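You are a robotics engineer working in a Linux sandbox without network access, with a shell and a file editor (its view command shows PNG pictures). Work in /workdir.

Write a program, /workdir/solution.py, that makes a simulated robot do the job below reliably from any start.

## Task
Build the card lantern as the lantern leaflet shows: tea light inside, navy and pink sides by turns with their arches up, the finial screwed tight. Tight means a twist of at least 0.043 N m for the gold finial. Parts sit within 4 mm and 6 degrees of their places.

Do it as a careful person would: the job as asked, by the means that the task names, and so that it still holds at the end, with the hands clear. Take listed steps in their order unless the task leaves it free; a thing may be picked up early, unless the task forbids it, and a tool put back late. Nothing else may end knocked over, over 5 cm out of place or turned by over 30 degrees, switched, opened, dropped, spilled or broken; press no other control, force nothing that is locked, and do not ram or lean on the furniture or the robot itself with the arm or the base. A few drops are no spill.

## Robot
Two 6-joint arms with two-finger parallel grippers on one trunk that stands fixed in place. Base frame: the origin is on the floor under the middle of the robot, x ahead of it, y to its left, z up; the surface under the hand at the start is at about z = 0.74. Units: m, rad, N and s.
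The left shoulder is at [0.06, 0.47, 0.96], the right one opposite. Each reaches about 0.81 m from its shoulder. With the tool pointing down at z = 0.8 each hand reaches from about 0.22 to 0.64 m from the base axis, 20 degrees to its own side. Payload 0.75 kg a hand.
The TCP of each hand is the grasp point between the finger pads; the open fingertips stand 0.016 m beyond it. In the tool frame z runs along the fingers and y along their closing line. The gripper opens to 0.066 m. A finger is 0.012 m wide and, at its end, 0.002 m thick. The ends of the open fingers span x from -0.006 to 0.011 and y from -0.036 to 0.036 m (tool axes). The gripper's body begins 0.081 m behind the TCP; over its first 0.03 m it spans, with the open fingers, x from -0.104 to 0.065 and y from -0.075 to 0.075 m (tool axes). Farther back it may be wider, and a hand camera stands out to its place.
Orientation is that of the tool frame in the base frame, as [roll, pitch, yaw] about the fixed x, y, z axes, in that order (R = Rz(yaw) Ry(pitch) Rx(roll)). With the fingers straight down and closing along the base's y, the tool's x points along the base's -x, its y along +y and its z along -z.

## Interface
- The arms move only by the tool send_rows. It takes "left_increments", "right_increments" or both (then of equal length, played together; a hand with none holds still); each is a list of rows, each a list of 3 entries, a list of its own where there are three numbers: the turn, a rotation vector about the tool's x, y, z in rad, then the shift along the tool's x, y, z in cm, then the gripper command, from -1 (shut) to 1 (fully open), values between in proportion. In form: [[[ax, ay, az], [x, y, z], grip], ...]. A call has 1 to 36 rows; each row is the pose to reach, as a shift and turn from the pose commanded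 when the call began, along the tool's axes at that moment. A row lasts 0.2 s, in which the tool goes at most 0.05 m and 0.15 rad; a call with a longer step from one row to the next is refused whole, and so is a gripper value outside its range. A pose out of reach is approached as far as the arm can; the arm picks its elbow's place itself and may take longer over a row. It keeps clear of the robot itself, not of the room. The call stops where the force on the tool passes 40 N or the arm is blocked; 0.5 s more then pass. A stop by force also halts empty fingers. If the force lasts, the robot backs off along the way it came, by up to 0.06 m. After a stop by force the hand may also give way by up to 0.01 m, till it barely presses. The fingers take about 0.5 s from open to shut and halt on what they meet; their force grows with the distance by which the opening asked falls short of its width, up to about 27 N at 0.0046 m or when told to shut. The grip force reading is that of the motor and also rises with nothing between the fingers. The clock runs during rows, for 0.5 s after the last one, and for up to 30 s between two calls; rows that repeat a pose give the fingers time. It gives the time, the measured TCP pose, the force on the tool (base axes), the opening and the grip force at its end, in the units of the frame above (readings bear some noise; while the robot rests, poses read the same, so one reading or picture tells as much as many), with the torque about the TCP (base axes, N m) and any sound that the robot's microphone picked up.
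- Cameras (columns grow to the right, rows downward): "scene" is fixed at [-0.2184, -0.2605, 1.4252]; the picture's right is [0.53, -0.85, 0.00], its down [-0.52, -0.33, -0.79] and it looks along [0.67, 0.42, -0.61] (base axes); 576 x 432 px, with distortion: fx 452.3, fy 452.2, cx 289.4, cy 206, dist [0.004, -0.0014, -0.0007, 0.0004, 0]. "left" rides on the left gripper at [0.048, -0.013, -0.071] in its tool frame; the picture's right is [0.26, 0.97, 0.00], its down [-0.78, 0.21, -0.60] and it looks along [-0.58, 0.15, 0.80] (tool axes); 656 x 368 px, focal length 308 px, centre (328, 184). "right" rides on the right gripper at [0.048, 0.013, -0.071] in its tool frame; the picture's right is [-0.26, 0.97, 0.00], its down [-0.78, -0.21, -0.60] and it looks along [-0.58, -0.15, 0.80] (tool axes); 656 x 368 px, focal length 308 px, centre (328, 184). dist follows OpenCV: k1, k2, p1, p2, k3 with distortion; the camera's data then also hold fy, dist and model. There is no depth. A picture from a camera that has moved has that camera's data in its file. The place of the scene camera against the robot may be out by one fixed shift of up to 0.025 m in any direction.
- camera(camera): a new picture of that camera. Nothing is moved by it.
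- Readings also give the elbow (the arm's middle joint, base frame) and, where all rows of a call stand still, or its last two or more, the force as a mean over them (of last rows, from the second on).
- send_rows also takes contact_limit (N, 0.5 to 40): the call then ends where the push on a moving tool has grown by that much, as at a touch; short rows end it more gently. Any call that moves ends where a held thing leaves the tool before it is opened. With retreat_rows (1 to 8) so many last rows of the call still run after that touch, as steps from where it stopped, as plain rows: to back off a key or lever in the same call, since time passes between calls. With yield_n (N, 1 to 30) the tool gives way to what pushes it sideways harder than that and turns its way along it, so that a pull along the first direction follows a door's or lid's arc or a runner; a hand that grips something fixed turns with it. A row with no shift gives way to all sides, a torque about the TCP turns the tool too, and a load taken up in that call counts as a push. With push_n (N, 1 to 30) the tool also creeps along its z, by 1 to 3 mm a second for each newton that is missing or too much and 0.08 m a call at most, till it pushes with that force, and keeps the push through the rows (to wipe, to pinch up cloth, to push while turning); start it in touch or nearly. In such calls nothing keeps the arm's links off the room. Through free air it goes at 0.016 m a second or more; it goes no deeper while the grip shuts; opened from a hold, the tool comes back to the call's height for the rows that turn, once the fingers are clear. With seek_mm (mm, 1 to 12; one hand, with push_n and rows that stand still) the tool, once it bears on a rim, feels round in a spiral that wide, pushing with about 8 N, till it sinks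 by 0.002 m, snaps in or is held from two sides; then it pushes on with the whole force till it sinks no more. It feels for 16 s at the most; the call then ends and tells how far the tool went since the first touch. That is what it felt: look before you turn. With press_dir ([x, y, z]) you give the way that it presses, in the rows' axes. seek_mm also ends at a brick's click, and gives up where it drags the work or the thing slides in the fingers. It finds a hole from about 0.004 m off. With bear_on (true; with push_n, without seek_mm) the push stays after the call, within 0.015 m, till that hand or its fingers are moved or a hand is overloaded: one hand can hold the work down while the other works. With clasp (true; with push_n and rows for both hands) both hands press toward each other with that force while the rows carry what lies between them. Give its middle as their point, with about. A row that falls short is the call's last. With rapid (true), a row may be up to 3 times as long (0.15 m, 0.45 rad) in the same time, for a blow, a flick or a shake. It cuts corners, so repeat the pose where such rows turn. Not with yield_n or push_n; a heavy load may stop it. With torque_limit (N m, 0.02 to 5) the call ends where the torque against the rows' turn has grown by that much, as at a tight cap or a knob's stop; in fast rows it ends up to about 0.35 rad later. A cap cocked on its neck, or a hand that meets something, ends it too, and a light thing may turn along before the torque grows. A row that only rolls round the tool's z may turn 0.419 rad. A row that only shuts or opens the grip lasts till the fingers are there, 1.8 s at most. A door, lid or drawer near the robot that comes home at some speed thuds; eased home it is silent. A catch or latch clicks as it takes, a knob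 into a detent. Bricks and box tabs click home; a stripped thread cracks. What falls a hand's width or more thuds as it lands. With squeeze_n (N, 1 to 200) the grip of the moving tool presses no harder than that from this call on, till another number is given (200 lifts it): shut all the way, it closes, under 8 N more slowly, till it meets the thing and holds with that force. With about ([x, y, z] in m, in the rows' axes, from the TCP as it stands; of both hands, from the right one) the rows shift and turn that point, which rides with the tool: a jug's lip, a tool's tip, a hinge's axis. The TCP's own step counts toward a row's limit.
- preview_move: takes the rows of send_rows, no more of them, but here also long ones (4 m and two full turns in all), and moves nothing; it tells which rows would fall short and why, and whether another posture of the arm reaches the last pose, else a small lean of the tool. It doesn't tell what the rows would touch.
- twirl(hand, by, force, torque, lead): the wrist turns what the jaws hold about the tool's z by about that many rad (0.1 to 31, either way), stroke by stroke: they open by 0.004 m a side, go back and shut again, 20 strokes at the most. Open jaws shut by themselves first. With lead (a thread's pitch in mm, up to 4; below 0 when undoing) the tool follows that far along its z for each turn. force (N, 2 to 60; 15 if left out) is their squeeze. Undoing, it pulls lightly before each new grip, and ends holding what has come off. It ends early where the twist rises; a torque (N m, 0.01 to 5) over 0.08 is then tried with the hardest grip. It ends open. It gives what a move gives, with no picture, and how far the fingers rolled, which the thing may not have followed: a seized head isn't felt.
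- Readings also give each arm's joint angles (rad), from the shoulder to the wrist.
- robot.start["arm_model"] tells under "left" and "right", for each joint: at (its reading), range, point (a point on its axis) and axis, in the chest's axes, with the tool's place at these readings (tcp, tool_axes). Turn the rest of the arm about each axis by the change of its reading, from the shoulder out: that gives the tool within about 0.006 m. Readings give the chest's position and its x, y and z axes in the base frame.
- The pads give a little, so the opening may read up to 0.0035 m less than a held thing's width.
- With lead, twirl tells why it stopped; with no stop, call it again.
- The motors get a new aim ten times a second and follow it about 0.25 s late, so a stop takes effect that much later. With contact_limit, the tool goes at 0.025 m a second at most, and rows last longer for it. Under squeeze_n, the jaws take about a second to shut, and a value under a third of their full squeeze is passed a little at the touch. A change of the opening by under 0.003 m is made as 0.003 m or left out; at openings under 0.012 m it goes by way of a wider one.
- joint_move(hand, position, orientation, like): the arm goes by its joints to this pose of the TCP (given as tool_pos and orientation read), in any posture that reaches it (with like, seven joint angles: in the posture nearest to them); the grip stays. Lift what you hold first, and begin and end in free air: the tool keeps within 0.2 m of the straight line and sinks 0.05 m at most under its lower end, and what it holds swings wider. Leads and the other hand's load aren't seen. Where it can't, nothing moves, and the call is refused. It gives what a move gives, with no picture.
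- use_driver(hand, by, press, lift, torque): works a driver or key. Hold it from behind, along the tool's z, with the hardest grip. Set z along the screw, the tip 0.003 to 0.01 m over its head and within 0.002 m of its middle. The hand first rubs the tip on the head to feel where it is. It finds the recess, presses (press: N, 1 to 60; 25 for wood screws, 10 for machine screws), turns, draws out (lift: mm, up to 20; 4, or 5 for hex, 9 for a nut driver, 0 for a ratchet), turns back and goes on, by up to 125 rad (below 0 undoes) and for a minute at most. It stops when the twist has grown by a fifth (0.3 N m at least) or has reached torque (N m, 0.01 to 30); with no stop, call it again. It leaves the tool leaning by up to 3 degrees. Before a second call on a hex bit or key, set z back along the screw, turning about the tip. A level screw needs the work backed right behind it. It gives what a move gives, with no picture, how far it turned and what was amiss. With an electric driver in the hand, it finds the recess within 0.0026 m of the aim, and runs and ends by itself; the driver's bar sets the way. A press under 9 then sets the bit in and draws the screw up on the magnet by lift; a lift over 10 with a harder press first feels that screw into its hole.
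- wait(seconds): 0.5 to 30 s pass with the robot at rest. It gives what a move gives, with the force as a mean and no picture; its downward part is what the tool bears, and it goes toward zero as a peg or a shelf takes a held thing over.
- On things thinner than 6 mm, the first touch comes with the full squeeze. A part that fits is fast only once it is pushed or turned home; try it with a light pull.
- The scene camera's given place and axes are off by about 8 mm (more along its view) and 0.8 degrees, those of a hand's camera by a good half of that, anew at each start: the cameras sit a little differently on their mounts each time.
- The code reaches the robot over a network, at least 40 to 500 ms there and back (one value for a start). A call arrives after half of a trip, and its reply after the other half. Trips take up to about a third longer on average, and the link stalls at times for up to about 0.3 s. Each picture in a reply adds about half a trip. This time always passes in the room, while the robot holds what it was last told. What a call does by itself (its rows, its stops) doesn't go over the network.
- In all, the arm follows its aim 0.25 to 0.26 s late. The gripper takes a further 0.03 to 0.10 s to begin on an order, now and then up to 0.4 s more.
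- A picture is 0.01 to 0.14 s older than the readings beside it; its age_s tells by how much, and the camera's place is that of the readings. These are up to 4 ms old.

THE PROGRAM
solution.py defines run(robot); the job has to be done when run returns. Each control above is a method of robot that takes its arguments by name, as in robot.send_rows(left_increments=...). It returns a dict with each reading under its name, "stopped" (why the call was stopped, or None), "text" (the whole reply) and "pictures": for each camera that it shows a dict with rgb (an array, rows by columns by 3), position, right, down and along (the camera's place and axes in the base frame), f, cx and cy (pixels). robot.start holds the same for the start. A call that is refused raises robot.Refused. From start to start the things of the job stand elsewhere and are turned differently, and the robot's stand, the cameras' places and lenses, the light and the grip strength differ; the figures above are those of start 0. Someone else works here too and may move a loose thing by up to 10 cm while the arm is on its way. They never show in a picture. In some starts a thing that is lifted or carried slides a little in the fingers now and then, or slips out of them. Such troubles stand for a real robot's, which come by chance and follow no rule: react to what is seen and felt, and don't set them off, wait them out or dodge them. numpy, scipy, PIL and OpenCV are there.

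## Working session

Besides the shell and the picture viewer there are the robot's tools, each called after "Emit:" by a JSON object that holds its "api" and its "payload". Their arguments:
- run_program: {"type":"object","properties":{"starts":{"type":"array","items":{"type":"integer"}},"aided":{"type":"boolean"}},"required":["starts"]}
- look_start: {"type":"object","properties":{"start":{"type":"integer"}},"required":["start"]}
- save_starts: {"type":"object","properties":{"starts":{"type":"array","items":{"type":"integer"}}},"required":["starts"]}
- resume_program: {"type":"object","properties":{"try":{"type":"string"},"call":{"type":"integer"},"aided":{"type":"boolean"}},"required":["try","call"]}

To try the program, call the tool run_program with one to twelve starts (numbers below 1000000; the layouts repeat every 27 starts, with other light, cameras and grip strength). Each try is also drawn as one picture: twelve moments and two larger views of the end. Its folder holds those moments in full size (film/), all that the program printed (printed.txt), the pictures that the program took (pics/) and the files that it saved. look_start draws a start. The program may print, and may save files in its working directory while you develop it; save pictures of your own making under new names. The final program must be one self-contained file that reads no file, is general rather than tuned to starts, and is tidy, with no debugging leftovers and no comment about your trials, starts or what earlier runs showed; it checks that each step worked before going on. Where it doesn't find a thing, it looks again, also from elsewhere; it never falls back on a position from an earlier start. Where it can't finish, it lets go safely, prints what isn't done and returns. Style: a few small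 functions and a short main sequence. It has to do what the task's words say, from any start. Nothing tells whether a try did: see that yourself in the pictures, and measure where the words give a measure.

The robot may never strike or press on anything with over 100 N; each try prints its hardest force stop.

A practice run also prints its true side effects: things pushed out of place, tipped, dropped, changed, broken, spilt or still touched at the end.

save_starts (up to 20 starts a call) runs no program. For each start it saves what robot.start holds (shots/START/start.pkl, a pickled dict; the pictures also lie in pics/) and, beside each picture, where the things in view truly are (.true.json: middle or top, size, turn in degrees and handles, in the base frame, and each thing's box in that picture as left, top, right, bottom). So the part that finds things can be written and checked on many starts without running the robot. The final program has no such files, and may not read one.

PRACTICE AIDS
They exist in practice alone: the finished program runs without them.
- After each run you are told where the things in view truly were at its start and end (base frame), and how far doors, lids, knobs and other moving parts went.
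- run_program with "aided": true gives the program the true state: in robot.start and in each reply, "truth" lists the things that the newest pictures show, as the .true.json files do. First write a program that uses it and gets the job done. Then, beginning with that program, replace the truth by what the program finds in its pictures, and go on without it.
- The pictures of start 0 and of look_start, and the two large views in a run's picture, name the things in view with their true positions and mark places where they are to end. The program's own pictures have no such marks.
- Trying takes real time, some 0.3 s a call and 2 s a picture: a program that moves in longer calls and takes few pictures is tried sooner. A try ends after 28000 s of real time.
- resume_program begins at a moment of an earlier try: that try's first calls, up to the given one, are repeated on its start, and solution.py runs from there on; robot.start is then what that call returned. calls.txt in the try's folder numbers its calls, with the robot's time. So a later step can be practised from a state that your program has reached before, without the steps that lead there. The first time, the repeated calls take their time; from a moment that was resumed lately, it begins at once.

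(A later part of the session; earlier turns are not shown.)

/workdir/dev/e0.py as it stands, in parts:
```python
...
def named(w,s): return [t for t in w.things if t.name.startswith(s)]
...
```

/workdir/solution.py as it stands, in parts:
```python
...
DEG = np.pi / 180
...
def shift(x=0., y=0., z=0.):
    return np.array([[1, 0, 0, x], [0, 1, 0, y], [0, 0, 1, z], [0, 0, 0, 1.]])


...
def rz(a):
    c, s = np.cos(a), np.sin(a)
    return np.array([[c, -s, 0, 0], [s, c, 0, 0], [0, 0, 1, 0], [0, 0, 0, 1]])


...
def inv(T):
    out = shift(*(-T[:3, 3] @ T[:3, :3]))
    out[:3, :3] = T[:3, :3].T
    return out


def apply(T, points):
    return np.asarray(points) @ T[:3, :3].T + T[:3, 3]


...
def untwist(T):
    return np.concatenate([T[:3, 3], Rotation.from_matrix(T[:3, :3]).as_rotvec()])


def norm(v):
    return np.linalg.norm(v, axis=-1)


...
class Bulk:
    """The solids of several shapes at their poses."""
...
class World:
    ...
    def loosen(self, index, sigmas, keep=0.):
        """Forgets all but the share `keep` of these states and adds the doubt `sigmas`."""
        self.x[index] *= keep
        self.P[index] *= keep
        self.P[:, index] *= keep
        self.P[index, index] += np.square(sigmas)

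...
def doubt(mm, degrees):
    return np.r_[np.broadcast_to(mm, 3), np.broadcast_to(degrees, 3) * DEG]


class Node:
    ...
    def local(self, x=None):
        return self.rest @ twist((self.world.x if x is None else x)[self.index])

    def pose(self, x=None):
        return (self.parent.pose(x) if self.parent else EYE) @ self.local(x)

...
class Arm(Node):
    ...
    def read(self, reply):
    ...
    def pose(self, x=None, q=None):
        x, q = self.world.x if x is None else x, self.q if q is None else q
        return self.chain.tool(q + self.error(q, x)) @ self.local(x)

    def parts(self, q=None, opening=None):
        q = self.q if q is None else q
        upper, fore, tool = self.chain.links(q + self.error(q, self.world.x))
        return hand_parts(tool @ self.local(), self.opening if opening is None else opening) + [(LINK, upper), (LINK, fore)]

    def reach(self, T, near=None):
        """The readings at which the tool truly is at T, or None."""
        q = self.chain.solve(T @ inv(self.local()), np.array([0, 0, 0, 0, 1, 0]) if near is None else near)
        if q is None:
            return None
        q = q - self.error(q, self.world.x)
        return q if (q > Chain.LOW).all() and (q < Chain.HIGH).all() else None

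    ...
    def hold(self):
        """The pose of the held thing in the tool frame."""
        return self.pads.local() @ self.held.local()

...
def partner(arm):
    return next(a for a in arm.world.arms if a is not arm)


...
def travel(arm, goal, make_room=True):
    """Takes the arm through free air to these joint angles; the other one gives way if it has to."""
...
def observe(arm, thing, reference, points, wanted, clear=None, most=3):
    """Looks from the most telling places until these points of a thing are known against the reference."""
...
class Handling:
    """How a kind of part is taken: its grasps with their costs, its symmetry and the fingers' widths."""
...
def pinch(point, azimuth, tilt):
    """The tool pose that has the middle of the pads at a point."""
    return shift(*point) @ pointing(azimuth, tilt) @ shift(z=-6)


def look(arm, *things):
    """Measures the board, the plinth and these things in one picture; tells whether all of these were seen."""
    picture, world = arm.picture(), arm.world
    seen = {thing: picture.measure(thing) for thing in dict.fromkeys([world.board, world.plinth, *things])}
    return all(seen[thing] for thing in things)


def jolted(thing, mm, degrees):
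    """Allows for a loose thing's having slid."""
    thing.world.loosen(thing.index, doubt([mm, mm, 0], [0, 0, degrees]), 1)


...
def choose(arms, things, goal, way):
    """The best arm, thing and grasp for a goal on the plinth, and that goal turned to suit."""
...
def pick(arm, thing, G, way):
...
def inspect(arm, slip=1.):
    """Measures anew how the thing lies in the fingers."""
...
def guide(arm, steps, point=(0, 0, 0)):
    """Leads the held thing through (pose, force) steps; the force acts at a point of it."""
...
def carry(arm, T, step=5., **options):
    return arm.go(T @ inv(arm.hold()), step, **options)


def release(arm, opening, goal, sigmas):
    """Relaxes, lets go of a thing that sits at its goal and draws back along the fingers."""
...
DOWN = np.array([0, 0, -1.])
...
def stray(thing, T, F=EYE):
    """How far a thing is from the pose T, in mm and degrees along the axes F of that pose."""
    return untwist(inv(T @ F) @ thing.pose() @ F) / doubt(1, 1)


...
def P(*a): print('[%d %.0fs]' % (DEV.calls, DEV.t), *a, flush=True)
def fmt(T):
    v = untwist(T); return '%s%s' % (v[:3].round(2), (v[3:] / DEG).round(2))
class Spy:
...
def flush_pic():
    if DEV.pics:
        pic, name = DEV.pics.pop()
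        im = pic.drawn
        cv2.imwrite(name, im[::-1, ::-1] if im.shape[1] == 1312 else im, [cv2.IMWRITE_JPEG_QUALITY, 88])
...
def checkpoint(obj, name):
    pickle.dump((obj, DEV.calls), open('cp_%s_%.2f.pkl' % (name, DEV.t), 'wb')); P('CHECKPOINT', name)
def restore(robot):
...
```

```bash
cd /workdir && cat src/6_hands.py src/7_steps.py dev/harness.py dev/e0.py dev/e3.py dev/e4.py mk.py dev/lg.sh
```

```text
# -------------------------------------------------------------------- handling

class Handling:
    """How a kind of part is taken: its grasps with their costs, its symmetry and the fingers' widths."""

    def __init__(self, grasps, folds, width, opening, lift):
        self.grasps, self.width, self.opening, self.lift = grasps, width, opening, lift
        self.turns = [rz(2 * np.pi * k / folds) for k in range(folds)]


def pinch(point, azimuth, tilt):
    """The tool pose that has the middle of the pads at a point."""
    return shift(*point) @ pointing(azimuth, tilt) @ shift(z=-6)


def look(arm, *things):
    """Measures the board, the plinth and these things in one picture; tells whether all of these were seen."""
    picture, world = arm.picture(), arm.world
    seen = {thing: picture.measure(thing) for thing in dict.fromkeys([world.board, world.plinth, *things])}
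    return all(seen[thing] for thing in things)


def jolted(thing, mm, degrees):
    """Allows for a loose thing's having slid."""
    thing.world.loosen(thing.index, doubt([mm, mm, 0], [0, 0, degrees]), 1)


def awkwardness(arm, room, T, opening, lift):
    """The cost of coming to a tool pose along the fingers and leaving it upward; infinite if it cannot be done."""
    q = arm.reach(T)
    ways = q is not None and [arm.line(T, end, q, 20) for end in (T @ shift(z=-40), shift(z=lift) @ T)]
    if not ways or not all(ways):
        return np.inf
    postures = [q, *ways[0], ways[1][-1]]
    gap = min(room.gap(Bulk(arm.parts(p, opening))) for p in postures)
    return max(strain(p) for p in postures) + max(8 - gap, 0) ** 2 / 12 if gap > 1.5 else np.inf


def options(arm, thing, T, way, among=None):
    """For each grasp that works with the thing at T: its cost and the best turn of the thing."""
    room, found = surroundings(arm, [thing], False), {}
    for k in range(len(way.grasps)) if among is None else among:
        costs = [awkwardness(arm, room, T @ turn @ way.grasps[k][0], way.opening, way.lift) for turn in way.turns]
        if min(costs) < 12:
            found[k] = min(costs), way.turns[np.argmin(costs)]
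    return found


def choose(arms, things, goal, way):
    """The best arm, thing and grasp for a goal on the plinth, and that goal turned to suit."""
    plans = []
    for arm in arms:
        there = options(arm, things[0], arm.world.plinth.pose() @ goal, way)
        for thing in things:
            for k, (cost, turn) in options(arm, thing, thing.pose(), way, there).items():
                plans.append((cost + there[k][0] + way.grasps[k][1], arm, thing,
                              turn @ way.grasps[k][0], goal @ there[k][1] @ inv(turn)))
    if not plans:
        raise Trouble(f'no way to take the {things[0].name}')
    trace('plan', min(plans, key=lambda p: p[0]))
    return min(plans, key=lambda p: p[0])[1:]


def grab(arm, thing, G, width):
    """Shuts the fingers, which turns the thing flat between them, and checks the hold."""
    arm.fingers(0)
    trace('grab', thing.name, arm.opening)
    if not width - 4.5 < arm.opening < width + 2:
        raise Trouble(f'the {thing.name} is not between the fingers')
    error = untwist(inv(arm.pose()) @ thing.pose() @ G) * [1, 0, 1, 0, 1, 0]
    arm.pads.attach(arm, EYE, doubt([1.5, 0.3, 1.5], [1, 2, 1]))
    thing.attach(arm.pads, twist(error) @ inv(G), doubt(0.05, 0.05))
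    arm.held = thing


def pick(arm, thing, G, way):
    arm.fingers(way.opening)
    travel(arm, arm.reach(thing.pose() @ G @ shift(z=-40)))
    if not look(arm, thing):
        raise Trouble(f'the {thing.name} is not where it was')
    arm.go(thing.pose() @ G, 5)
    arm.settle(thing.pose() @ G, 1.5)
    grab(arm, thing, G, way.width)
    arm.go(shift(z=way.lift) @ arm.pose(), 3, free=False)
    jolted(arm.world.board, 0.4, 0.07)


def inspect(arm, slip=1.):
    """Measures anew how the thing lies in the fingers."""
    for doubted in (slip, 3):
        arm.world.loosen(arm.pads.index, doubted * doubt([0.7, 0.1, 0.7], [0.3, 1.5, 0.3]), 1)
        if look(arm, arm.held):
            return
    raise Trouble(f'the {arm.held.name} is not seen in the fingers')


def guide(arm, steps, point=(0, 0, 0)):
    """Leads the held thing through (pose, force) steps; the force acts at a point of it."""
    hold, q, path = arm.hold(), arm.q, []
    for T, force in steps:
        q = arm.reach(T @ inv(hold), q)
        if q is None:
            raise Trouble(f'the {arm.side} arm cannot reach its aim')
        path.append(q + arm.exert(q, apply(hold, point), force))
    return arm.drive(path, False)


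def carry(arm, T, step=5., **options):
    return arm.go(T @ inv(arm.hold()), step, **options)


def release(arm, opening, goal, sigmas):
    """Relaxes, lets go of a thing that sits at its goal and draws back along the fingers."""
    world, thing = arm.world, arm.held
    world.fuse(world.plinth, thing, goal, np.diag((sigmas + doubt([0.3, 0.3, 1], 0.5)) ** -2), np.zeros(6))
    arm.send([arm.chain.tool(arm.q - arm.chain.sag(arm.q))] * 2)
    thing.attach(world.plinth, goal, sigmas)
    arm.held = None
    arm.fingers(opening)
    arm.go(arm.pose() @ shift(z=-40), 5)

# ------------------------------------------------------------------- the steps

DOWN = np.array([0, 0, -1.])
BY_THE_SIDES = Handling([(pinch((0, 0, 15.5), 0, tilt) @ shift(z=-5), 0.02 * tilt) for tilt in (20, 30, 40)], 18, 37, 60, 40)
BY_THE_SHAFT = Handling([(pinch((-1.5, 0, height), azimuth, tilt), 0.08 * height + 0.01 * abs(tilt - 42))
                         for azimuth, height, tilt in product((90, 270), (38, 46, 58), (28, 35, 42, 50, 58, 66))],
                        3, 14, 26, 32)


def stray(thing, T, F=EYE):
    """How far a thing is from the pose T, in mm and degrees along the axes F of that pose."""
    return untwist(inv(T @ F) @ thing.pose() @ F) / doubt(1, 1)


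def feed(arm, T, force=2.):
    """Lowers the held thing to T in short stretches, so that it never presses hard."""
    height = stray(arm.held, T)[2]
    while height > -2:
        guide(arm, [(T @ shift(z=max(height - d, -1)), force * DOWN) for d in range(1, 6)])
        before, height = height, stray(arm.held, T)[2]
        trace(' feed', stray(arm.held, T))
        if height > before - 1 or height < 1:
            break
    return height


def set_tea_light(arm, goal):
    world, thing = arm.world, arm.held
    travel(arm, arm.reach(world.plinth.pose() @ goal @ shift(z=25) @ inv(arm.hold()) @ shift(z=-20)))
    inspect(arm)
    T = world.plinth.pose() @ goal
    carry(arm, T @ shift(z=9))
    trace(' hover', stray(thing, T))
    guide(arm, [(T @ shift(z=h), 0 * DOWN) for h in (7, 5.5)]
          + [(T @ shift(*xy, 4), DOWN) for xy in np.r_[ngon(1.3, 8), [[0, 0]]]])
    trace(' stir', stray(thing, T))
    feed(arm, T, 1.)
    jolted(world.plinth, 1.5, 1)
    release(arm, 60, goal, doubt([0.7, 0.7, 2], [3, 3, 0.1]))
    look(arm, thing)
    trace(' free', stray(thing, world.plinth.pose() @ goal))


def set_post(arm, goal):
    """Dips the leaning post's low corner into the socket, pushes it into the socket's corner and stands it up."""
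    world, post = arm.world, arm.held
    F = max((rz(a * DEG) for a in (60, 180, 300)), key=lambda R: abs((arm.hold() @ R)[1, 0]))

    def at(u, v, h, lean=11.):
        return world.plinth.pose() @ goal @ F @ shift(u, v, h) @ ry(lean * DEG) @ inv(F)

    def where():
        trace(' at', stray(post, at(0, 0, 0, 0), F))
        return stray(post, at(0, 0, 0, 0), F)

    for _ in range(4):
        travel(arm, arm.reach(at(-4.5, 0, 26) @ inv(arm.hold()) @ shift(z=-25)))
        inspect(arm)
        carry(arm, at(-4.5, 0, 21), 4)
        ahead = (at(0, 0, 0, 0) @ F)[:3, 0]
        guide(arm, [(at(-4.5, 0, h), f * DOWN) for h, f in ((19, 0), (17, 0), (15.5, 0), (14.5, 0), (14, 0.6), (14, 1.5))]
              + [(at(u, 0, 13.5), 1.5 * DOWN) for u in (-3, -1.5, 0)])
        for push in (0.8, 1.5, 2.3):
            u, v, h = where()[:3]
            if u > 1.8 or h < 11:
                break
            guide(arm, [(at(0, v, 13), 1.5 * DOWN + push * ahead) for v in (0, 1, 1, 0, -1, -1, 0)])
        u = where()[0]
        guide(arm, [(at(u, 0, 13 - 4 * f, 11 * (1 - f)), 2.5 * DOWN + (1 - f) * ahead) for f in np.linspace(0, 1, 10)])
        jolted(world.plinth, 3, 2.5)
        if where()[2] < 10.5 and feed(arm, world.board.pose() @ goal) < 3:
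            release(arm, 26, goal, doubt([0.2, 0.2, 0.3], [1.5, 1.5, 2]))
            look(arm, post)
            trace(' free', stray(post, world.plinth.pose() @ goal), fmt(world.plinth.local()))
            return
        arm.go(shift(z=22) @ arm.pose(), 3, free=False)
    raise Trouble('a post does not go into its socket')
# ---- development harness
import pickle, time, os, glob, sys
np.set_printoptions(precision=2, suppress=True, linewidth=170)
DEV = type('D', (), dict(n=0, t=0., pics=[], world=None, verbose=True, calls=0, last=None))
def P(*a): print('[%d %.0fs]' % (DEV.calls, DEV.t), *a, flush=True)
def fmt(T):
    v = untwist(T); return '%s%s' % (v[:3].round(2), (v[3:] / DEG).round(2))
class Spy:
    def __init__(s, robot): s._r = robot; s.start = robot.start; s.Refused = robot.Refused
    def __getattr__(s, name):
        f = getattr(s._r, name)
        def g(**kw):
            DEV.calls += 1
            r = f(**kw); DEV.t = r.get('time', DEV.t); DEV.last = {**(DEV.last or {}), **r}
            return r
        return g
    def __reduce__(s): return (dict, ())
def overlay(pic):
    im = cv2.resize(pic.rgb.astype('uint8')[:, :, ::-1], None, fx=2, fy=2, interpolation=cv2.INTER_CUBIC)
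    back = inv(pic.camera.pose())
    for t in getattr(pic, 'done', []):
        for p in pic.lens.visible(t.shape, back @ t.pose(), pic.others(t), 5.)[2]:
            cv2.circle(im, (int(round(2 * p[0] + 0.5)), int(round(2 * p[1] + 0.5))), 1, (0, 0, 255), -1)
    return im
def flush_pic():
    if DEV.pics:
        pic, name = DEV.pics.pop()
        im = pic.drawn
        cv2.imwrite(name, im[::-1, ::-1] if im.shape[1] == 1312 else im, [cv2.IMWRITE_JPEG_QUALITY, 88])
_measure = Picture.measure
def measure(pic, thing, *a, **k):
    if not hasattr(pic, 'done'):
        flush_pic(); pic.done = []; DEV.n += 1; pic.tag = 'v%04d' % DEV.calls; DEV.pics.append((pic, pic.tag + '.jpg'))
        pickle.dump((pic.world, pic.camera, pic.rgb.astype('uint8'), pic.lens), open(pic.tag + '.pkl', 'wb'))
    ok = _measure(pic, thing, *a, **k)
    pic.done.append(thing); pic.drawn = overlay(pic)
    return ok
Picture.measure = measure
def trace(kind, *a):
    if kind == 'fit':
        pic, thing, share, T, S, fit = a
        if fit and share > 0:
            d = untwist(inv(T) @ fit[0])
            P('  fit', getattr(pic.camera.parent, 'side', 'scene')[0], thing.name, '%.2f m%.0f' % (share, d @ np.linalg.solve(S + 1e-12 * np.eye(6), d)), fmt(inv(T) @ fit[0]))
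    elif kind == 'reply':
        arm, r = a
        odd = [k for k in r if not k.startswith(('left_', 'right_', 'chest')) and k not in ('stopped', 'text', 'time', 'pictures', 'truth') and 'joints allow' not in k]
        if r.get('stopped') or odd: P('  reply', arm.side, r.get('stopped'), {k: r[k] for k in odd})
    elif kind == 'route': pass
    elif kind == 'plan':
        c, arm, thing, G, goal = a[0]; z = (thing.pose() @ G)[:3, 2]; z2 = (goal @ G)[:3, 2]
        P('PLAN %.1f' % c, arm.side, thing.name, 'G', G[:3, 3], 'az %.0f -> %.0f tilt %.0f' % (np.arctan2(z[1], z[0]) / DEG, np.arctan2(z2[1], z2[0]) / DEG, np.arccos(-z[2]) / DEG))
    elif kind == 'spread': P('  spread', a[0].name, '%.2f' % a[1])
    else: P(kind, *a)
def checkpoint(obj, name):
    pickle.dump((obj, DEV.calls), open('cp_%s_%.2f.pkl' % (name, DEV.t), 'wb')); P('CHECKPOINT', name)
def restore(robot):
    t = robot.start['time']
    if t == 0: return None
    def dist(f):
        if abs(float(f[:-4].split('_')[-1]) - t) > 1.5: return 9
        w = pickle.load(open(f, 'rb'))[0]
        return round(sum(np.abs(a.q - np.array(robot.start[a.side + '_joint angles'])[[0, 1, 3, 4, 5, 6]] * a.mirror()).max() for a in w.arms), 3) + abs(float(f[:-4].split('_')[-1]) - t) / 100
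    f = min(sorted(glob.glob('/workdir/runs/*/cp_*.pkl'), reverse=True), key=dist)
    w, DEV.calls = pickle.load(open(f, 'rb')); DEV.t = t; P('restored', f, dist(f))
    for a in w.arms: a.robot = robot; a.read(robot.start)
    if t > 100: jolted(w.plinth, 1.5, 1)
    return w
_me = type(sys)('lantern'); _me.__dict__.update(globals()); sys.modules['lantern'] = _me
for _k, _v in list(globals().items()):
    if isinstance(_v, type) and _v.__module__ == __name__: _v.__module__ = 'lantern'
def scene(robot):
    w=World(); arms={s:Arm(w,robot,s) for s in('left','right')}
    tr={t['name']:t for t in robot.start['truth']}
    y0=1000*tr['crown ring']['centre'][1]-205
    board=Thing(w,'board',BOARD,None,shift(502,y0,750),doubt([3,3,3],[.1,.1,.5]))
    w.board=board; w.plinth=Thing(w,'plinth',PLINTH,board,EYE,doubt([.3,.3,.05],[.02,.02,.2]))
    for k,T in enumerate(STAND): Thing(w,f'post{k}',POST,board,T,doubt([.3,.3,.1],[1,1,2]))
    for k,T in enumerate(RACK): Thing(w,f'card{k}',CARD,board,T@ry(-1.3*DEG),doubt([.5,1,.1],[.2,1.5,1]))
    Thing(w,'ring',RING,board,RING_REST,doubt([1,1,.2],[.2,.2,1]))
    for n,s,k in(('roof',ROOF,'lantern roof'),('tea',TEA_LIGHT,'battery tea light'),('finial',FINIAL,'gold finial')):
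        c=tr[k]['centre']; Thing(w,n,s,board,shift(1000*c[0]-502,1000*c[1]-y0)@rz((tr[k]['yaw']-30)*DEG*(n=='roof')),doubt([2,2,.2],[.2,.2,3]))
    return w
def named(w,s): return [t for t in w.things if t.name.startswith(s)]
def setup(robot):
    w=scene(robot); arms={a.side:a for a in w.arms}; board=w.board
    for a in arms.values():
        if not a.exact: a.jump(a.q)
    for a in arms.values(): travel(a,home(a),False)
    for a in arms.values():
        for az,tilt,d in((30,0,300),(80,10,230),(-10,5,250),(50,35,230)):
            for far in (0,40,80):
                T=board.pose()@shift(0,40*a.sign)@pointing(-az*a.sign,tilt)@shift(*-apply(HAND_CAMERA[a.side],[0,0,d+far]))
                q=a.reach(T)
                if q is not None and surroundings(a).gap(body(a,q))>30:
                    travel(a,q); look(a); break
        travel(a,home(a)); sd=np.sqrt(np.diag(w.P))
        P('off',w.x[a.offset]/DEG,sd[a.offset]/DEG,'mount',w.x[a.camera.index]/doubt(1,1),sd[a.camera.index]/doubt(1,1))
    return w
def run(robot):
    robot=Spy(robot); w=restore(robot)
    try:
        if w is None: w=setup(robot); checkpoint(w,'setup')
        L,R=w.arms; L.robot=R.robot=robot
        tea=named(w,'tea')[0]
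        if tea.parent is w.board:
            arm,thing,G,goal=choose(w.arms,[tea],shift(z=13),BY_THE_SIDES)
            pick(arm,thing,G,BY_THE_SIDES); set_tea_light(arm,goal); checkpoint(w,'tea')
        for k in(5,4,0,3,1,2)[sum(p.parent is w.plinth for p in named(w,'post')):]:
            arm,post,G,goal=choose([L],[p for p in named(w,'post') if p.parent is w.board],SOCKETS[k]@shift(z=4),BY_THE_SHAFT)
            pick(arm,post,G,BY_THE_SHAFT); set_post(arm,goal)
            checkpoint(w,'post%d'%k)
    finally: flush_pic()
def peek(arm,focus,az,tilt,d,*things):
    for far in (0,20,40,80):
        T=shift(*focus)@pointing(az,tilt)@shift(*-apply(HAND_CAMERA[arm.side],[0,0,d+far])); q=arm.reach(T)
        if q is not None and surroundings(arm,other=False).gap(body(arm,q))>12:
            travel(arm,q); look(arm,*things); P('PEEK',far); return
    P('cannot',focus,az,tilt)
def run(robot):
    robot=Spy(robot); w=restore(robot)
    try:
        L,R=w.arms; L.robot=R.robot=robot; B=w.board.pose()
        for k in(5,4,0,3,1,2)[sum(p.parent is w.plinth for p in named(w,'post')):]:
            arm,post,G,goal=choose([L],[p for p in named(w,'post') if p.parent is w.board],SOCKETS[k]@shift(z=4),BY_THE_SHAFT)
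            pick(arm,post,G,BY_THE_SHAFT); set_post(arm,goal)
            checkpoint(w,'post%d'%k)
        L.fingers(66); R.fingers(66); posts=named(w,'post'); cards=named(w,'card')
        peek(L,apply(B,[-45,26,125]),-50,0,110,*posts)
        peek(L,apply(B,[-45,26,125]),-20,25,100,*posts)
        peek(L,apply(B,[-117,205,12]),-40,20,170,*named(w,'ring'))
        peek(L,apply(B,[-117,205,12]),-10,0,170,*named(w,'ring'))
        peek(R,apply(B,[13,-206,30]),10,10,170,*cards)
        peek(R,apply(B,[13,-206,30]),60,15,170,*cards)
        peek(R,apply(B,[13,-282,30]),90,25,130,*cards)
        peek(R,named(w,'finial')[0].pose()[:3,3],30,20,130,*named(w,'finial'))
        peek(R,named(w,'roof')[0].pose()[:3,3]+[0,0,45],50,25,130,*named(w,'roof'))
    finally: flush_pic()
import sys,glob
src=''.join(open(f).read() for f in sorted(glob.glob('/workdir/src/[0-9]*.py')))
open('/workdir/dev/core.py','w').write(src+'\ndef trace(*a): pass\n')
if len(sys.argv)>1:
    if sys.argv[1]=='final':
        import re
        open('/workdir/solution.py','w').write(re.sub(r'(?m)^ *trace\(.*\n','',src).rstrip()+'\n')
    else:
        open('/workdir/solution.py','w').write(src+'\n'+''.join(open(f).read() for f in ['/workdir/dev/harness.py']+sys.argv[1:]))
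#!/bin/bash
d=$(ls -d /workdir/runs/* | tail -1); grep -v "${2:-fit . board}" $d/printed.txt | sed 's/  */ /g' | head -${1:-100}
```

```bash
cd /workdir && ls runs/026_start0 runs/026_start0/film runs/026_start0/pics | head -120; tail -60 runs/026_start0/calls.txt; cat dev/ld.py dev/syn.py dev/t4.py dev/jp.py dev/crop.py
```

```text
runs/026_start0:
calls.txt
cp_post2_346.20.pkl
film
film.png
pics
printed.txt
solution.py
v0127.jpg
v0127.pkl
v0133.jpg
v0133.pkl
v0142.jpg
v0142.pkl
v0146.jpg
v0146.pkl
v0148.jpg
v0148.pkl
v0150.jpg
v0150.pkl
v0152.jpg
v0152.pkl
v0154.jpg
v0154.pkl
v0156.jpg
v0156.pkl
v0158.jpg
v0158.pkl
v0160.jpg
v0160.pkl
v0162.jpg
v0162.pkl

runs/026_start0/film:
00_55s.png
01_80s.png
02_91s.png
03_111s.png
04_125s.png
05_162s.png
06_181s.png
07_223s.png
08_253s.png
09_305s.png
10_348s.png
11_402s.png

runs/026_start0/pics:
158_left.json
158_left.png
161_left.json
161_left.png
168_left.json
168_left.png
177_left.json
177_left.png
182_left.json
182_left.png
184_left.json
184_left.png
187_left.json
187_left.png
189_left.json
189_left.png
191_right.json
191_right.png
193_right.json
193_right.png
195_right.json
195_right.png
198_right.json
198_right.png
200_right.json
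200_right.png
103 262.0 s send_rows
104 263.0 s send_rows
105 265.4 s send_rows
106 265.4 s camera
107 268.4 s send_rows
108 274.7 s send_rows
109 274.8 s camera
110 277.2 s send_rows
111 278.3 s send_rows
112 281.1 s send_rows
113 287.9 s send_rows
114 288.0 s camera
115 290.4 s send_rows
116 292.8 s send_rows
117 294.7 s send_rows
118 296.7 s send_rows
119 299.3 s send_rows
120 300.9 s send_rows
121 301.9 s send_rows
122 303.0 s send_rows
123 305.4 s send_rows
124 305.5 s camera
125 307.8 s send_rows
126 313.2 s send_rows
127 313.3 s camera
128 316.0 s send_rows
129 317.2 s send_rows
130 319.9 s send_rows
131 329.2 s send_rows
132 330.6 s send_rows
133 330.7 s camera
134 333.0 s send_rows
135 335.3 s send_rows
136 337.6 s send_rows
137 340.1 s send_rows
138 341.7 s send_rows
139 342.7 s send_rows
140 343.9 s send_rows
141 346.2 s send_rows
142 346.3 s camera
143 347.8 s send_rows
144 348.8 s send_rows
145 357.4 s send_rows
146 357.5 s camera
147 362.3 s send_rows
148 362.3 s camera
149 368.0 s send_rows
150 368.0 s camera
151 371.0 s send_rows
152 371.1 s camera
153 375.6 s send_rows
154 375.6 s camera
155 379.1 s send_rows
156 379.2 s camera
157 385.6 s send_rows
158 385.7 s camera
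159 394.2 s send_rows
160 394.3 s camera
161 402.0 s send_rows
162 402.2 s camera
import sys,pickle,glob,time; sys.path.insert(0,'/workdir/dev')
import core; sys.modules['lantern']=core
from core import *
np.set_printoptions(precision=2,suppress=True,linewidth=170)
def fmt(T):
    v = untwist(T); return '%s%s' % (v[:3].round(2), (v[3:] / DEG).round(2))
def cp(pat): return pickle.load(open(sorted(glob.glob('/workdir/runs/'+pat))[-1],'rb'))[0]
def pic(pat):
    w,cam,rgb,lens=pickle.load(open(sorted(glob.glob('/workdir/runs/'+pat))[-1],'rb'))
    return Picture(cam,dict(rgb=rgb,f=lens.focal,cx=lens.centre[0]+.5,cy=lens.centre[1]+.5))
from ld import *
def synth(y0):
    class Rb: start=pickle.load(open('/workdir/shots/0/start.pkl','rb'))
    w=World(); [Arm(w,Rb,s) for s in('left','right')]
    board=w.board=Thing(w,'board',BOARD,None,shift(502,y0,750),doubt(1,1)); w.plinth=Thing(w,'plinth',PLINTH,board,EYE,doubt(1,1))
    for k,T in enumerate(STAND): Thing(w,f'post{k}',POST,board,T,doubt(1,1))
    for k,T in enumerate(RACK): Thing(w,f'card{k}',CARD,board,T@ry(-1.3*DEG),doubt(1,1))
    Thing(w,'ring',RING,board,RING_REST,doubt(1,1)); Thing(w,'roof',ROOF,board,shift(-110,-180),doubt(1,1)); Thing(w,'tea',TEA_LIGHT,board,shift(0,0,13),doubt(1,1)); Thing(w,'finial',FINIAL,board,shift(-100,-50),doubt(1,1))
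    for a in w.arms: a.q=home(a)
    return w
def named(w,s): return [t for t in w.things if t.name.startswith(s)]
from syn import *
SIDES=[rz(60*k*DEG)@shift(45.03,0,18) for k in range(6)]
tilts=(10,20,30,40,50,60,70)
grasps=[(pinch((0,6,92),90,t),0) for t in tilts]
way=Handling(grasps,2,2,16,0)
for y0 in(-90,-40,10,60,110):
    w=synth(y0); cards=named(w,'card'); print('y0',y0)
    for p,S in zip(named(w,'post'),SOCKETS): p.attach(w.plinth,S@shift(z=4),doubt(1,1))
    for k in range(6):
        out=''
        for a in w.arms:
          room=surroundings(a,[cards[0]],False)
          for turn in way.turns:
            T=w.plinth.pose()@SIDES[k]@turn; cs=[]
            for t,(G,_) in zip(tilts,grasps):
                qs=[a.reach(T@shift(z=h)@G) for h in(14,60,115)]
                if all(q is not None for q in qs):
                    c=max(strain(q) for q in qs); gap=room.gap(Bulk(a.parts(qs[0],16)))
                    if c<3: cs.append('%d:%.1f%s'%(t,c,'' if gap>3 else '!'))
            if cs: out+=' | %s az%d '%(a.side[0],np.arctan2(T[1,1],T[0,1])/DEG)+' '.join(cs)
        print(' side',k,out)
    way.lift=25
    for k in(2,5,1,4,0,3):
        p=cards[k]; print(' card',k,*[a.side[0]+' '+' '.join('%d:%.1f'%(tilts[g],c) for g,(c,_) in options(a,p,p.pose(),way).items() if c<3) for a in w.arms]); w.things.remove(p)
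import sys,cv2,glob,numpy as np
run=glob.glob('/workdir/runs/%s*'%sys.argv[1])[0]; sc=float(sys.argv[2]); cols=int(sys.argv[3]); ims=[]
for a in sys.argv[4:]:
    v=[int(x) for x in a.split(',')]; im=cv2.imread(run+'/v%04d.jpg'%v[0])
    if len(v)>1: im=im[v[2]:v[2]+v[4],v[1]:v[1]+v[3]]
    im=cv2.resize(im,None,fx=sc,fy=sc,interpolation=cv2.INTER_AREA if sc<1 else cv2.INTER_CUBIC); cv2.putText(im,str(v[0]),(5,20),0,.6,(0,255,255),2); ims.append(im)
h,w=max(i.shape[0] for i in ims),max(i.shape[1] for i in ims)
ims=[np.pad(i,((0,h-i.shape[0]),(0,w-i.shape[1]),(0,0))) for i in ims]
while len(ims)%cols: ims.append(np.zeros_like(ims[0]))
cv2.imwrite('/workdir/dev/a.png',np.vstack([np.hstack(ims[i:i+cols]) for i in range(0,len(ims),cols)]))
from ld import *
def crop(p,T,pts,scale=6,half=40,curves=()):
    back=inv(p.camera.pose())@T
    c=p.lens.project(apply(back,np.array(pts,float))); x0,y0=(c-half).round().astype(int)
    im=cv2.getRectSubPix(p.rgb.astype('uint8')[:,:,::-1].copy(),(2*half,2*half),(x0+half-.5,y0+half-.5))
    im=cv2.resize(im,None,fx=scale,fy=scale,interpolation=cv2.INTER_CUBIC)
    for cv,col in curves:
        for u in p.lens.project(apply(back,cv)):
            cv2.circle(im,tuple(((u-[x0,y0]+.5)*scale-.5).round().astype(int).tolist()),1,col,-1)
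    return im[::-1,::-1]
```

View /workdir/start0/pics/000_scene.png

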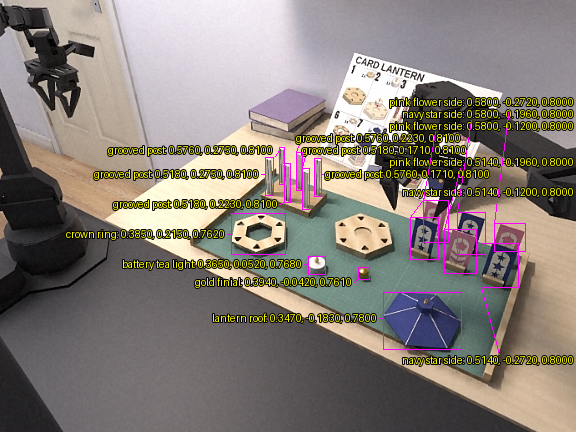

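```bash
cd /workdir && python dev/jp.py 026 0.7 2 146 148 154 158 160 162
```

```text
(no output)
```

View /workdir/dev/a.png

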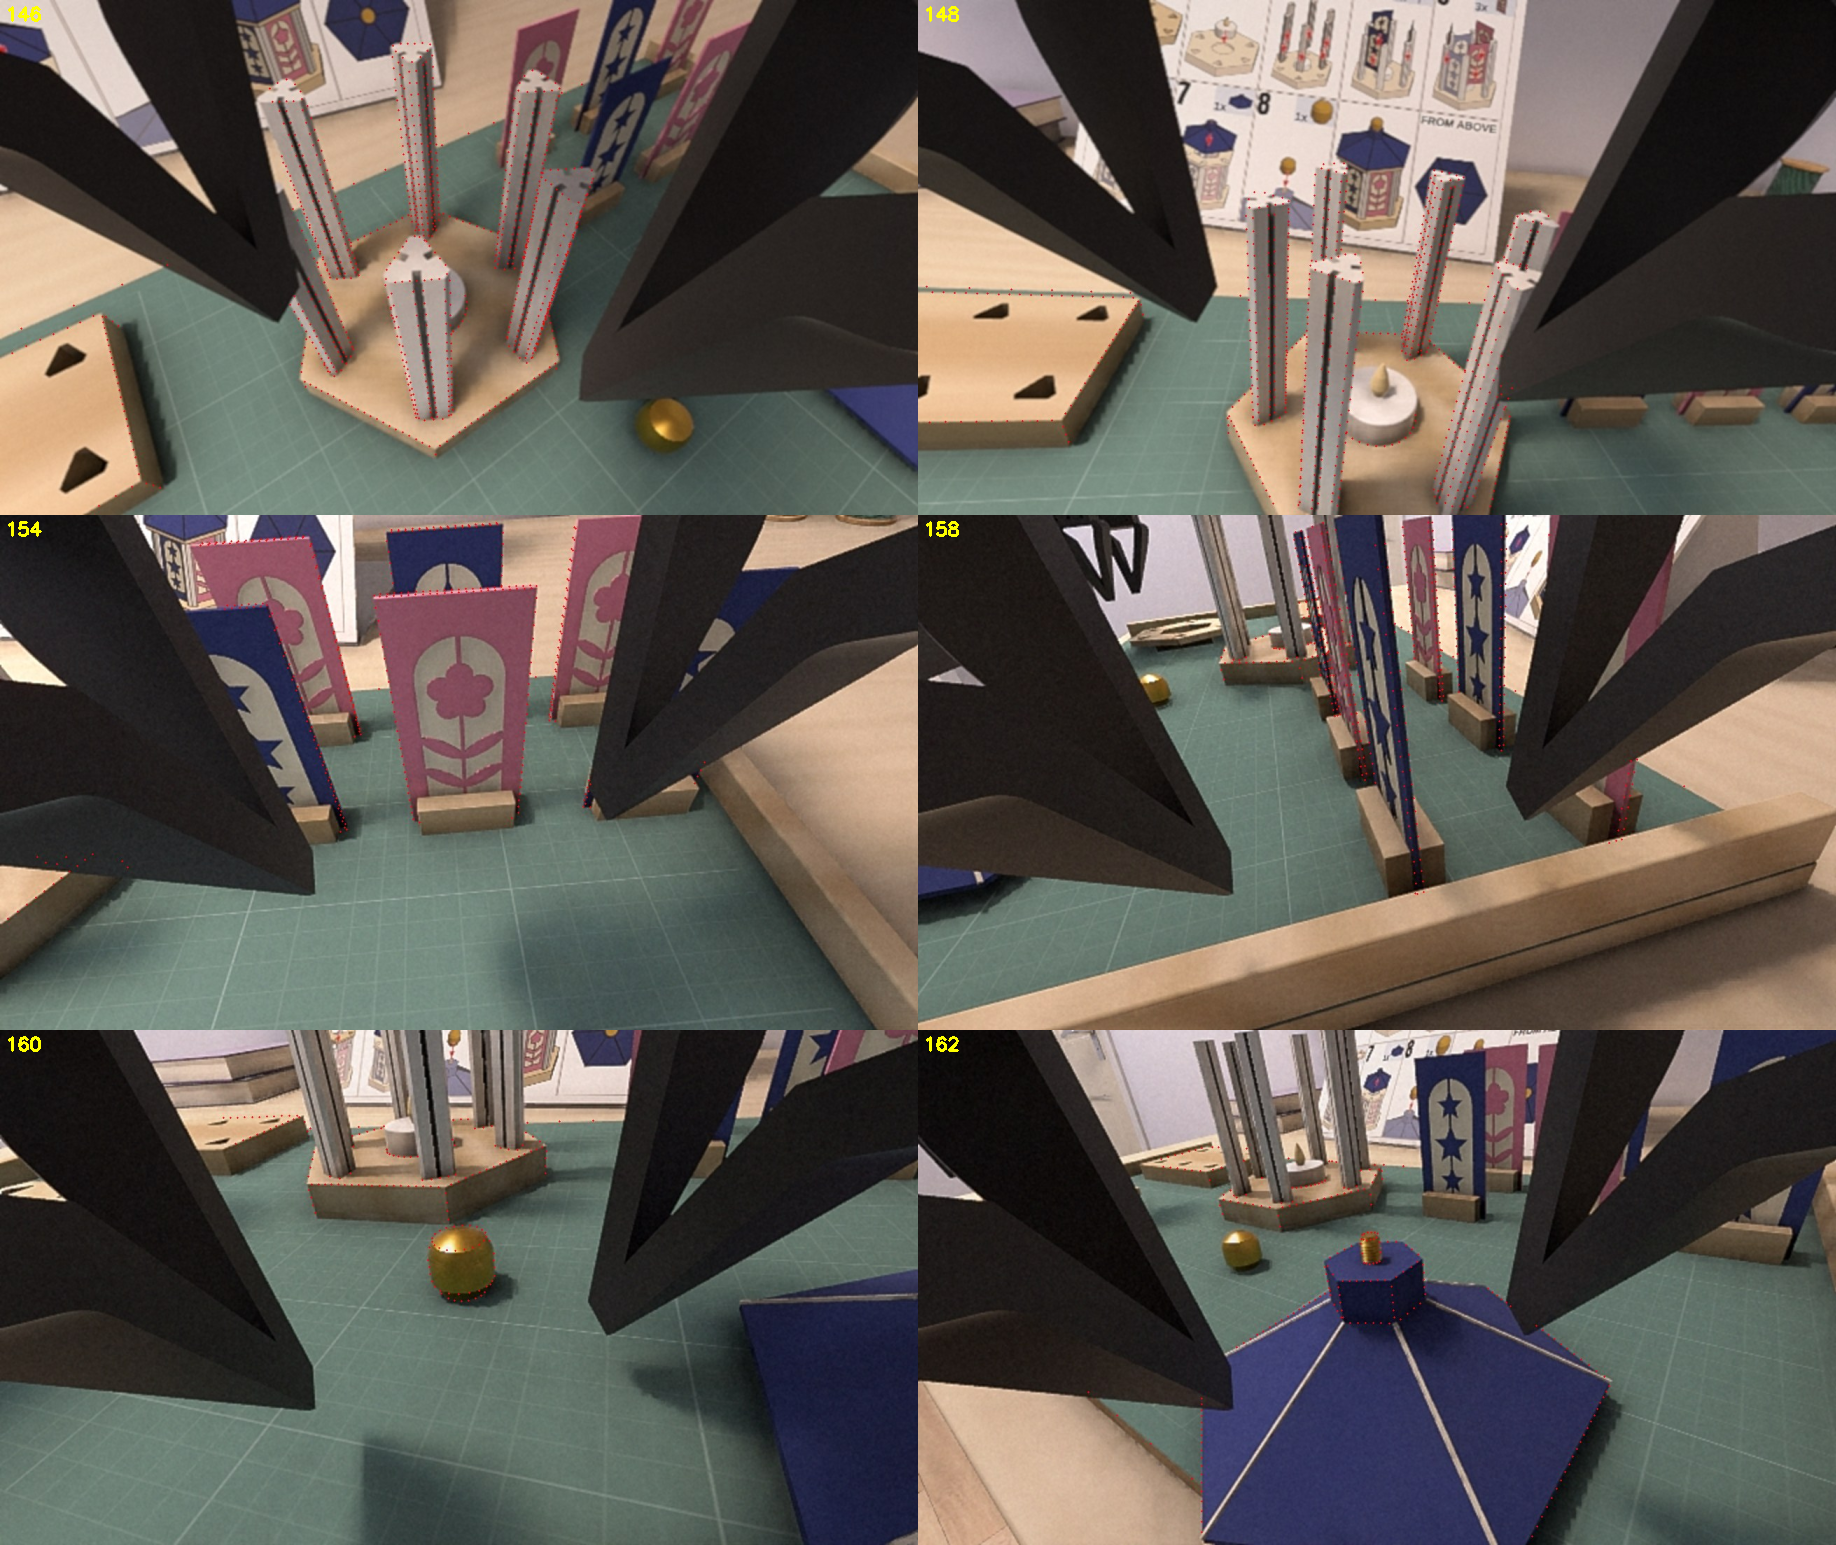

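```bash
cd /workdir && cat > dev/e5.py <<'EOF'
SIDES=[rz(60*k*DEG)@shift(45.03,0,18) for k in range(6)]
BY_THE_TOP=Handling([(pinch((0,6,92),90,t),0.02*t) for t in (10,20,30,40,50,60)],2,2,16,25)
def set_card(arm,goal):
    w,card,eye=arm.world,arm.held,partner(arm)
    posts=named(w,'post')
    near=lambda y:min(posts,key=lambda p:norm(p.local()[:3,3]-apply(goal,[0,y,0])))
    A,B=near(26),near(-26)
    side=lambda:w.plinth.pose()@goal
    def at(n,e,h,psi): return side()@shift(n,e,h)@rz(psi*DEG)@shift(0,-23,0)
    def groove(p,h):
        T=inv(side())@p.pose(); c=apply(T,[0,0,h+14]); return c[:2]-[0,5.5*np.sign(c[1])]
    def watch(tag):
        for p in (A,B): w.loosen(p.index,doubt([.2,.2,0],[1.3,1.3,1]),1)
        jolted(w.plinth,.5,.3)
        w.loosen(arm.pads.index, doubt([0.2, 0.05, 0.2], [0.2, .5, 0.2]), 1)
        look(eye,card,A,B); T=inv(side())@card.pose()
        a,b=apply(T,[[0,23,0],[0,-23,0]])
        P(tag,'A',a,'gA',groove(A,a[2]),'B',b,'gB',groove(B,b[2]),'rot',untwist(T)[3:]/DEG,'pl',fmt(w.plinth.local()))
    s=1 if goal[:2,0]@goal[:2,3]>0 else -1
    P('outward',s)
    Y=22*s
    travel(arm,arm.reach(at(0,16,125,Y)@inv(arm.hold())))
    inspect(arm)
    clear=Bulk([part for h in(125,70,20) for part in arm.parts(arm.reach(at(0,23,h,0)@inv(arm.hold())))]+arm.parts())
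    observe(eye,card,w.plinth,[[0,23,0],[0,-23,0]],0.3,clear,1)
    watch('hover')
    Z=0*DOWN
    carry(arm,at(-s,16,95,Y),3); watch('low')
    guide(arm,[(at(-s,e,95,Y),Z) for e in np.arange(17,26.1,1)]); watch('push')
    guide(arm,[(at(n*s,26,95,Y),Z) for n in np.arange(-.5,3.1,.5)]); watch('sweep')
    guide(arm,[(at(3*s,27.5,95,y),Z) for y in np.linspace(Y,0,12)]); watch('shut')
    guide(arm,[(at(3*s*(1-f),27.5-4.2*f,95,0),Z) for f in np.linspace(0,1,6)]); watch('back')
    guide(arm,[(at(0,23.3,95,y*s),Z) for y in (1,2,3,4,3,2,1,0,-1,-2,-3,-4,-3,-2,-1,0)]); watch('wiggle')
    for h0 in (95,75,55,35):
        guide(arm,[(at(0,23,h0-20*f,2.5*np.sin(2*np.pi*f)),Z) for f in np.linspace(0,1,17)]); watch('down')
        if stray(card,side())[2]>h0-12: P('STUCK'); return
    release(arm,16,goal,doubt([.3,.5,5],[1,1,1]))
    look(eye,card,A,B); P('free',stray(card,side()))
def run(robot):
    robot=Spy(robot); w=restore(robot)
    try:
        L,R=w.arms; L.robot=R.robot=robot; cards=named(w,'card')
        for k,c in((5,2),(3,0)):
            arm,card,G,goal=choose([R],[cards[c]],SIDES[k]@shift(z=20),BY_THE_TOP)
            pick(arm,card,G,BY_THE_TOP); checkpoint(w,'card held')
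            set_card(arm,goal@shift(z=-20))
            if arm.held: break
    finally: flush_pic()
EOF
python mk.py dev/e0.py dev/e5.py && python -c "
import ast;ast.parse(open('solution.py').read())"
```

```text
(no output)
```

Emit:
{"api": "resume_program", "payload": {"try": "026_start0", "call": 142}}

```text
start 0: the program ran to its end; ended at 481 s after 71 calls; force stops 0; side effects: none; picture: runs/027_start0/film.png
truly, at the start (base frame, m): grooved post middle [0.518, 0.171, 0.81], turned -60.0 degrees; grooved post middle [0.518, 0.223, 0.81], turned -60.0 degrees; grooved post middle [0.518, 0.275, 0.81], turned -60.0 degrees; grooved post middle [0.576, 0.171, 0.81], turned -60.0 degrees; grooved post middle [0.576, 0.223, 0.81], turned -60.0 degrees; grooved post middle [0.576, 0.275, 0.81], turned -60.0 degrees; navy star side middle [0.514, -0.12, 0.8], turned -90.0 degrees; pink flower side middle [0.514, -0.196, 0.8], turned -90.0 degrees; navy star side middle [0.514, -0.272, 0.8], turned -90.0 degrees; pink flower side middle [0.58, -0.12, 0.8], turned -90.0 degrees; navy star side middle [0.58, -0.196, 0.8], turned -90.0 degrees; pink flower side middle [0.58, -0.272, 0.8], turned -90.0 degrees; battery tea light middle [0.365, 0.052, 0.768], turned -90.0 degrees; crown ring middle [0.385, 0.215, 0.762], turned -90.0 degrees; lantern roof middle [0.347, -0.183, 0.78], turned 177.0 degrees; gold finial middle [0.394, -0.042, 0.761], turned 132.0 degrees
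truly, at the end (base frame, m): grooved post middle [0.551, -0.013, 0.814], turned -152.0 degrees; grooved post middle [0.46, -0.011, 0.814], turned -151.0 degrees; grooved post middle [0.504, -0.037, 0.814], turned -91.0 degrees; grooved post middle [0.507, 0.066, 0.814], turned -150.0 degrees; grooved post middle [0.459, 0.039, 0.814], turned 29.0 degrees; grooved post middle [0.55, 0.04, 0.814], turned -91.0 degrees; navy star side middle [0.46, 0.014, 0.818], turned -91.0 degrees; pink flower side middle [0.513, -0.196, 0.8], turned -90.0 degrees; navy star side middle [0.526, -0.026, 0.818], turned -151.0 degrees; pink flower side middle [0.579, -0.12, 0.8], turned -90.0 degrees; navy star side middle [0.579, -0.196, 0.8], turned -90.0 degrees; pink flower side middle [0.579, -0.272, 0.8], turned -90.0 degrees; battery tea light middle [0.505, 0.013, 0.781], turned -131.0 degrees; crown ring middle [0.385, 0.215, 0.762], turned -90.0 degrees; lantern roof middle [0.347, -0.183, 0.78], turned 177.0 degrees; gold finial middle [0.394, -0.042, 0.761], turned 132.0 degrees
09] pl [ 2.7   4.11 -0.01][-0.02 -0.   -1.04]
[203 464s]   fit l board 0.35 m0 [ 0.01  0.   -0.  ][ 0. -0.  0.]
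[203 464s]   fit l plinth 0.89 m0 [ 0.03 -0.   -0.04][ 0.   -0.    0.04]
[203 464s]   fit l card0 0.58 m0 [0.1  0.   0.14][ 0.02  0.04 -0.07]
[203 464s]   fit l post4 0.85 m0 [0.01 0.13 0.03][ 0.66 -0.36  0.39]
[203 464s]   fit l post1 0.89 m0 [ 0.03 -0.12  0.02][0.06 0.48 0.01]
[203 464s] down A [ 0.5  24.25 75.01] gA [ 0.26 22.05] B [  0.26 -21.75  74.67] gB [ -0.15 -20.24] rot [ 0.42  0.06 -0.3 ] pl [ 2.72  4.11 -0.01][-0.02 -0.   -1.  ]
[205 468s]   fit l board 0.40 m0 [ 0.01  0.   -0.  ][0. 0. 0.]
[205 468s]   fit l plinth 0.90 m0 [ 0.1   0.03 -0.03][ 0.   -0.   -0.01]
[205 468s]   fit l card0 0.67 m1 [-0.03  0.33 -0.15][ 0.24 -0.06 -0.01]
[205 468s]   fit l post4 0.86 m1 [ 0.09  0.05 -0.01][ 0.81  0.66 -0.4 ]
[205 468s]   fit l post1 0.89 m1 [-0.09  0.    0.02][-0.81 -0.15  0.3 ]
[205 468s] down A [-0.57 23.17 54.56] gA [-0.66 20.74] B [ -0.8  -22.83  54.36] gB [ -1.04 -20.54] rot [ 0.26 -0.07 -0.28] pl [ 2.83  4.14 -0.01][-0.02 -0.   -1.01]
[207 472s]   fit l board 0.37 m0 [ 0.01  0.   -0.  ][ 0. -0.  0.]
[207 472s]   fit l plinth 0.90 m0 [-0.02  0.01 -0.02][-0.    0.   -0.06]
[207 472s]   fit l card0 0.71 m1 [ 0.08 -0.54  0.05][-0.3  -0.07 -0.22]
[207 472s]   fit l post4 0.86 m0 [0.18 0.01 0.  ][-0.11 -0.03  0.35]
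[207 472s]   fit l post1 0.88 m0 [-0.08  0.01  0.02][ 0.28 -0.18  0.5 ]
[207 472s] down A [-0.18 22.46 34.27] gA [-0.25 20.38] B [ -0.52 -23.53  34.61] gB [ -0.44 -20.74] rot [-0.43  0.03 -0.42] pl [ 2.81  4.16 -0.01][-0.02 -0.   -1.06]
[209 477s]   fit l board 0.41 m0 [ 0.01  0.   -0.  ][0. 0. 0.]
[209 477s]   fit l plinth 0.92 m0 [ 0.07 -0.04 -0.03][-0.01  0.   -0.06]
[209 477s]   fit l card0 0.84 m0 [-0.03 -0.02  0.15][0.01 0.05 0.03]
[209 477s]   fit l post4 0.86 m1 [0.03 0.01 0.01][-0.   -0.99 -0.02]
[209 477s]   fit l post1 0.91 m0 [0.07 0.   0.  ][0.1  0.52 0.54]
[209 477s] down A [-0.41 23.22 15.08] gA [ 0.03 20.63] B [ -0.43 -22.78  15.  ] gB [ -0.15 -20.31] rot [ 0.1   0.06 -0.03] pl [ 2.86  4.14 -0.01][-0.02 -0.   -1.12]
[213 481s]   fit l board 0.57 m0 [ 0.01  0.   -0.  ][0. 0. 0.]
[213 481s]   fit l plinth 0.90 m8 [ 0.04 -0.34  0.17][-0.04 -0.01 -0.01]
[213 481s]   fit l card0 0.61 m0 [0.01 0.   0.46][-0.14 -0.15  0.25]
[213 481s]   fit l post4 0.45 m6 [ 0.07 -0.19 -0.01][-0.03  0.03 -0.01]
[213 481s]   fit l post1 0.82 m12 [-0.04 -0.07  0.05][ 0.22 -0.08  0.18]
[213 481s] free [ 0.01  0.    0.37 -0.13 -0.14  0.24]
```

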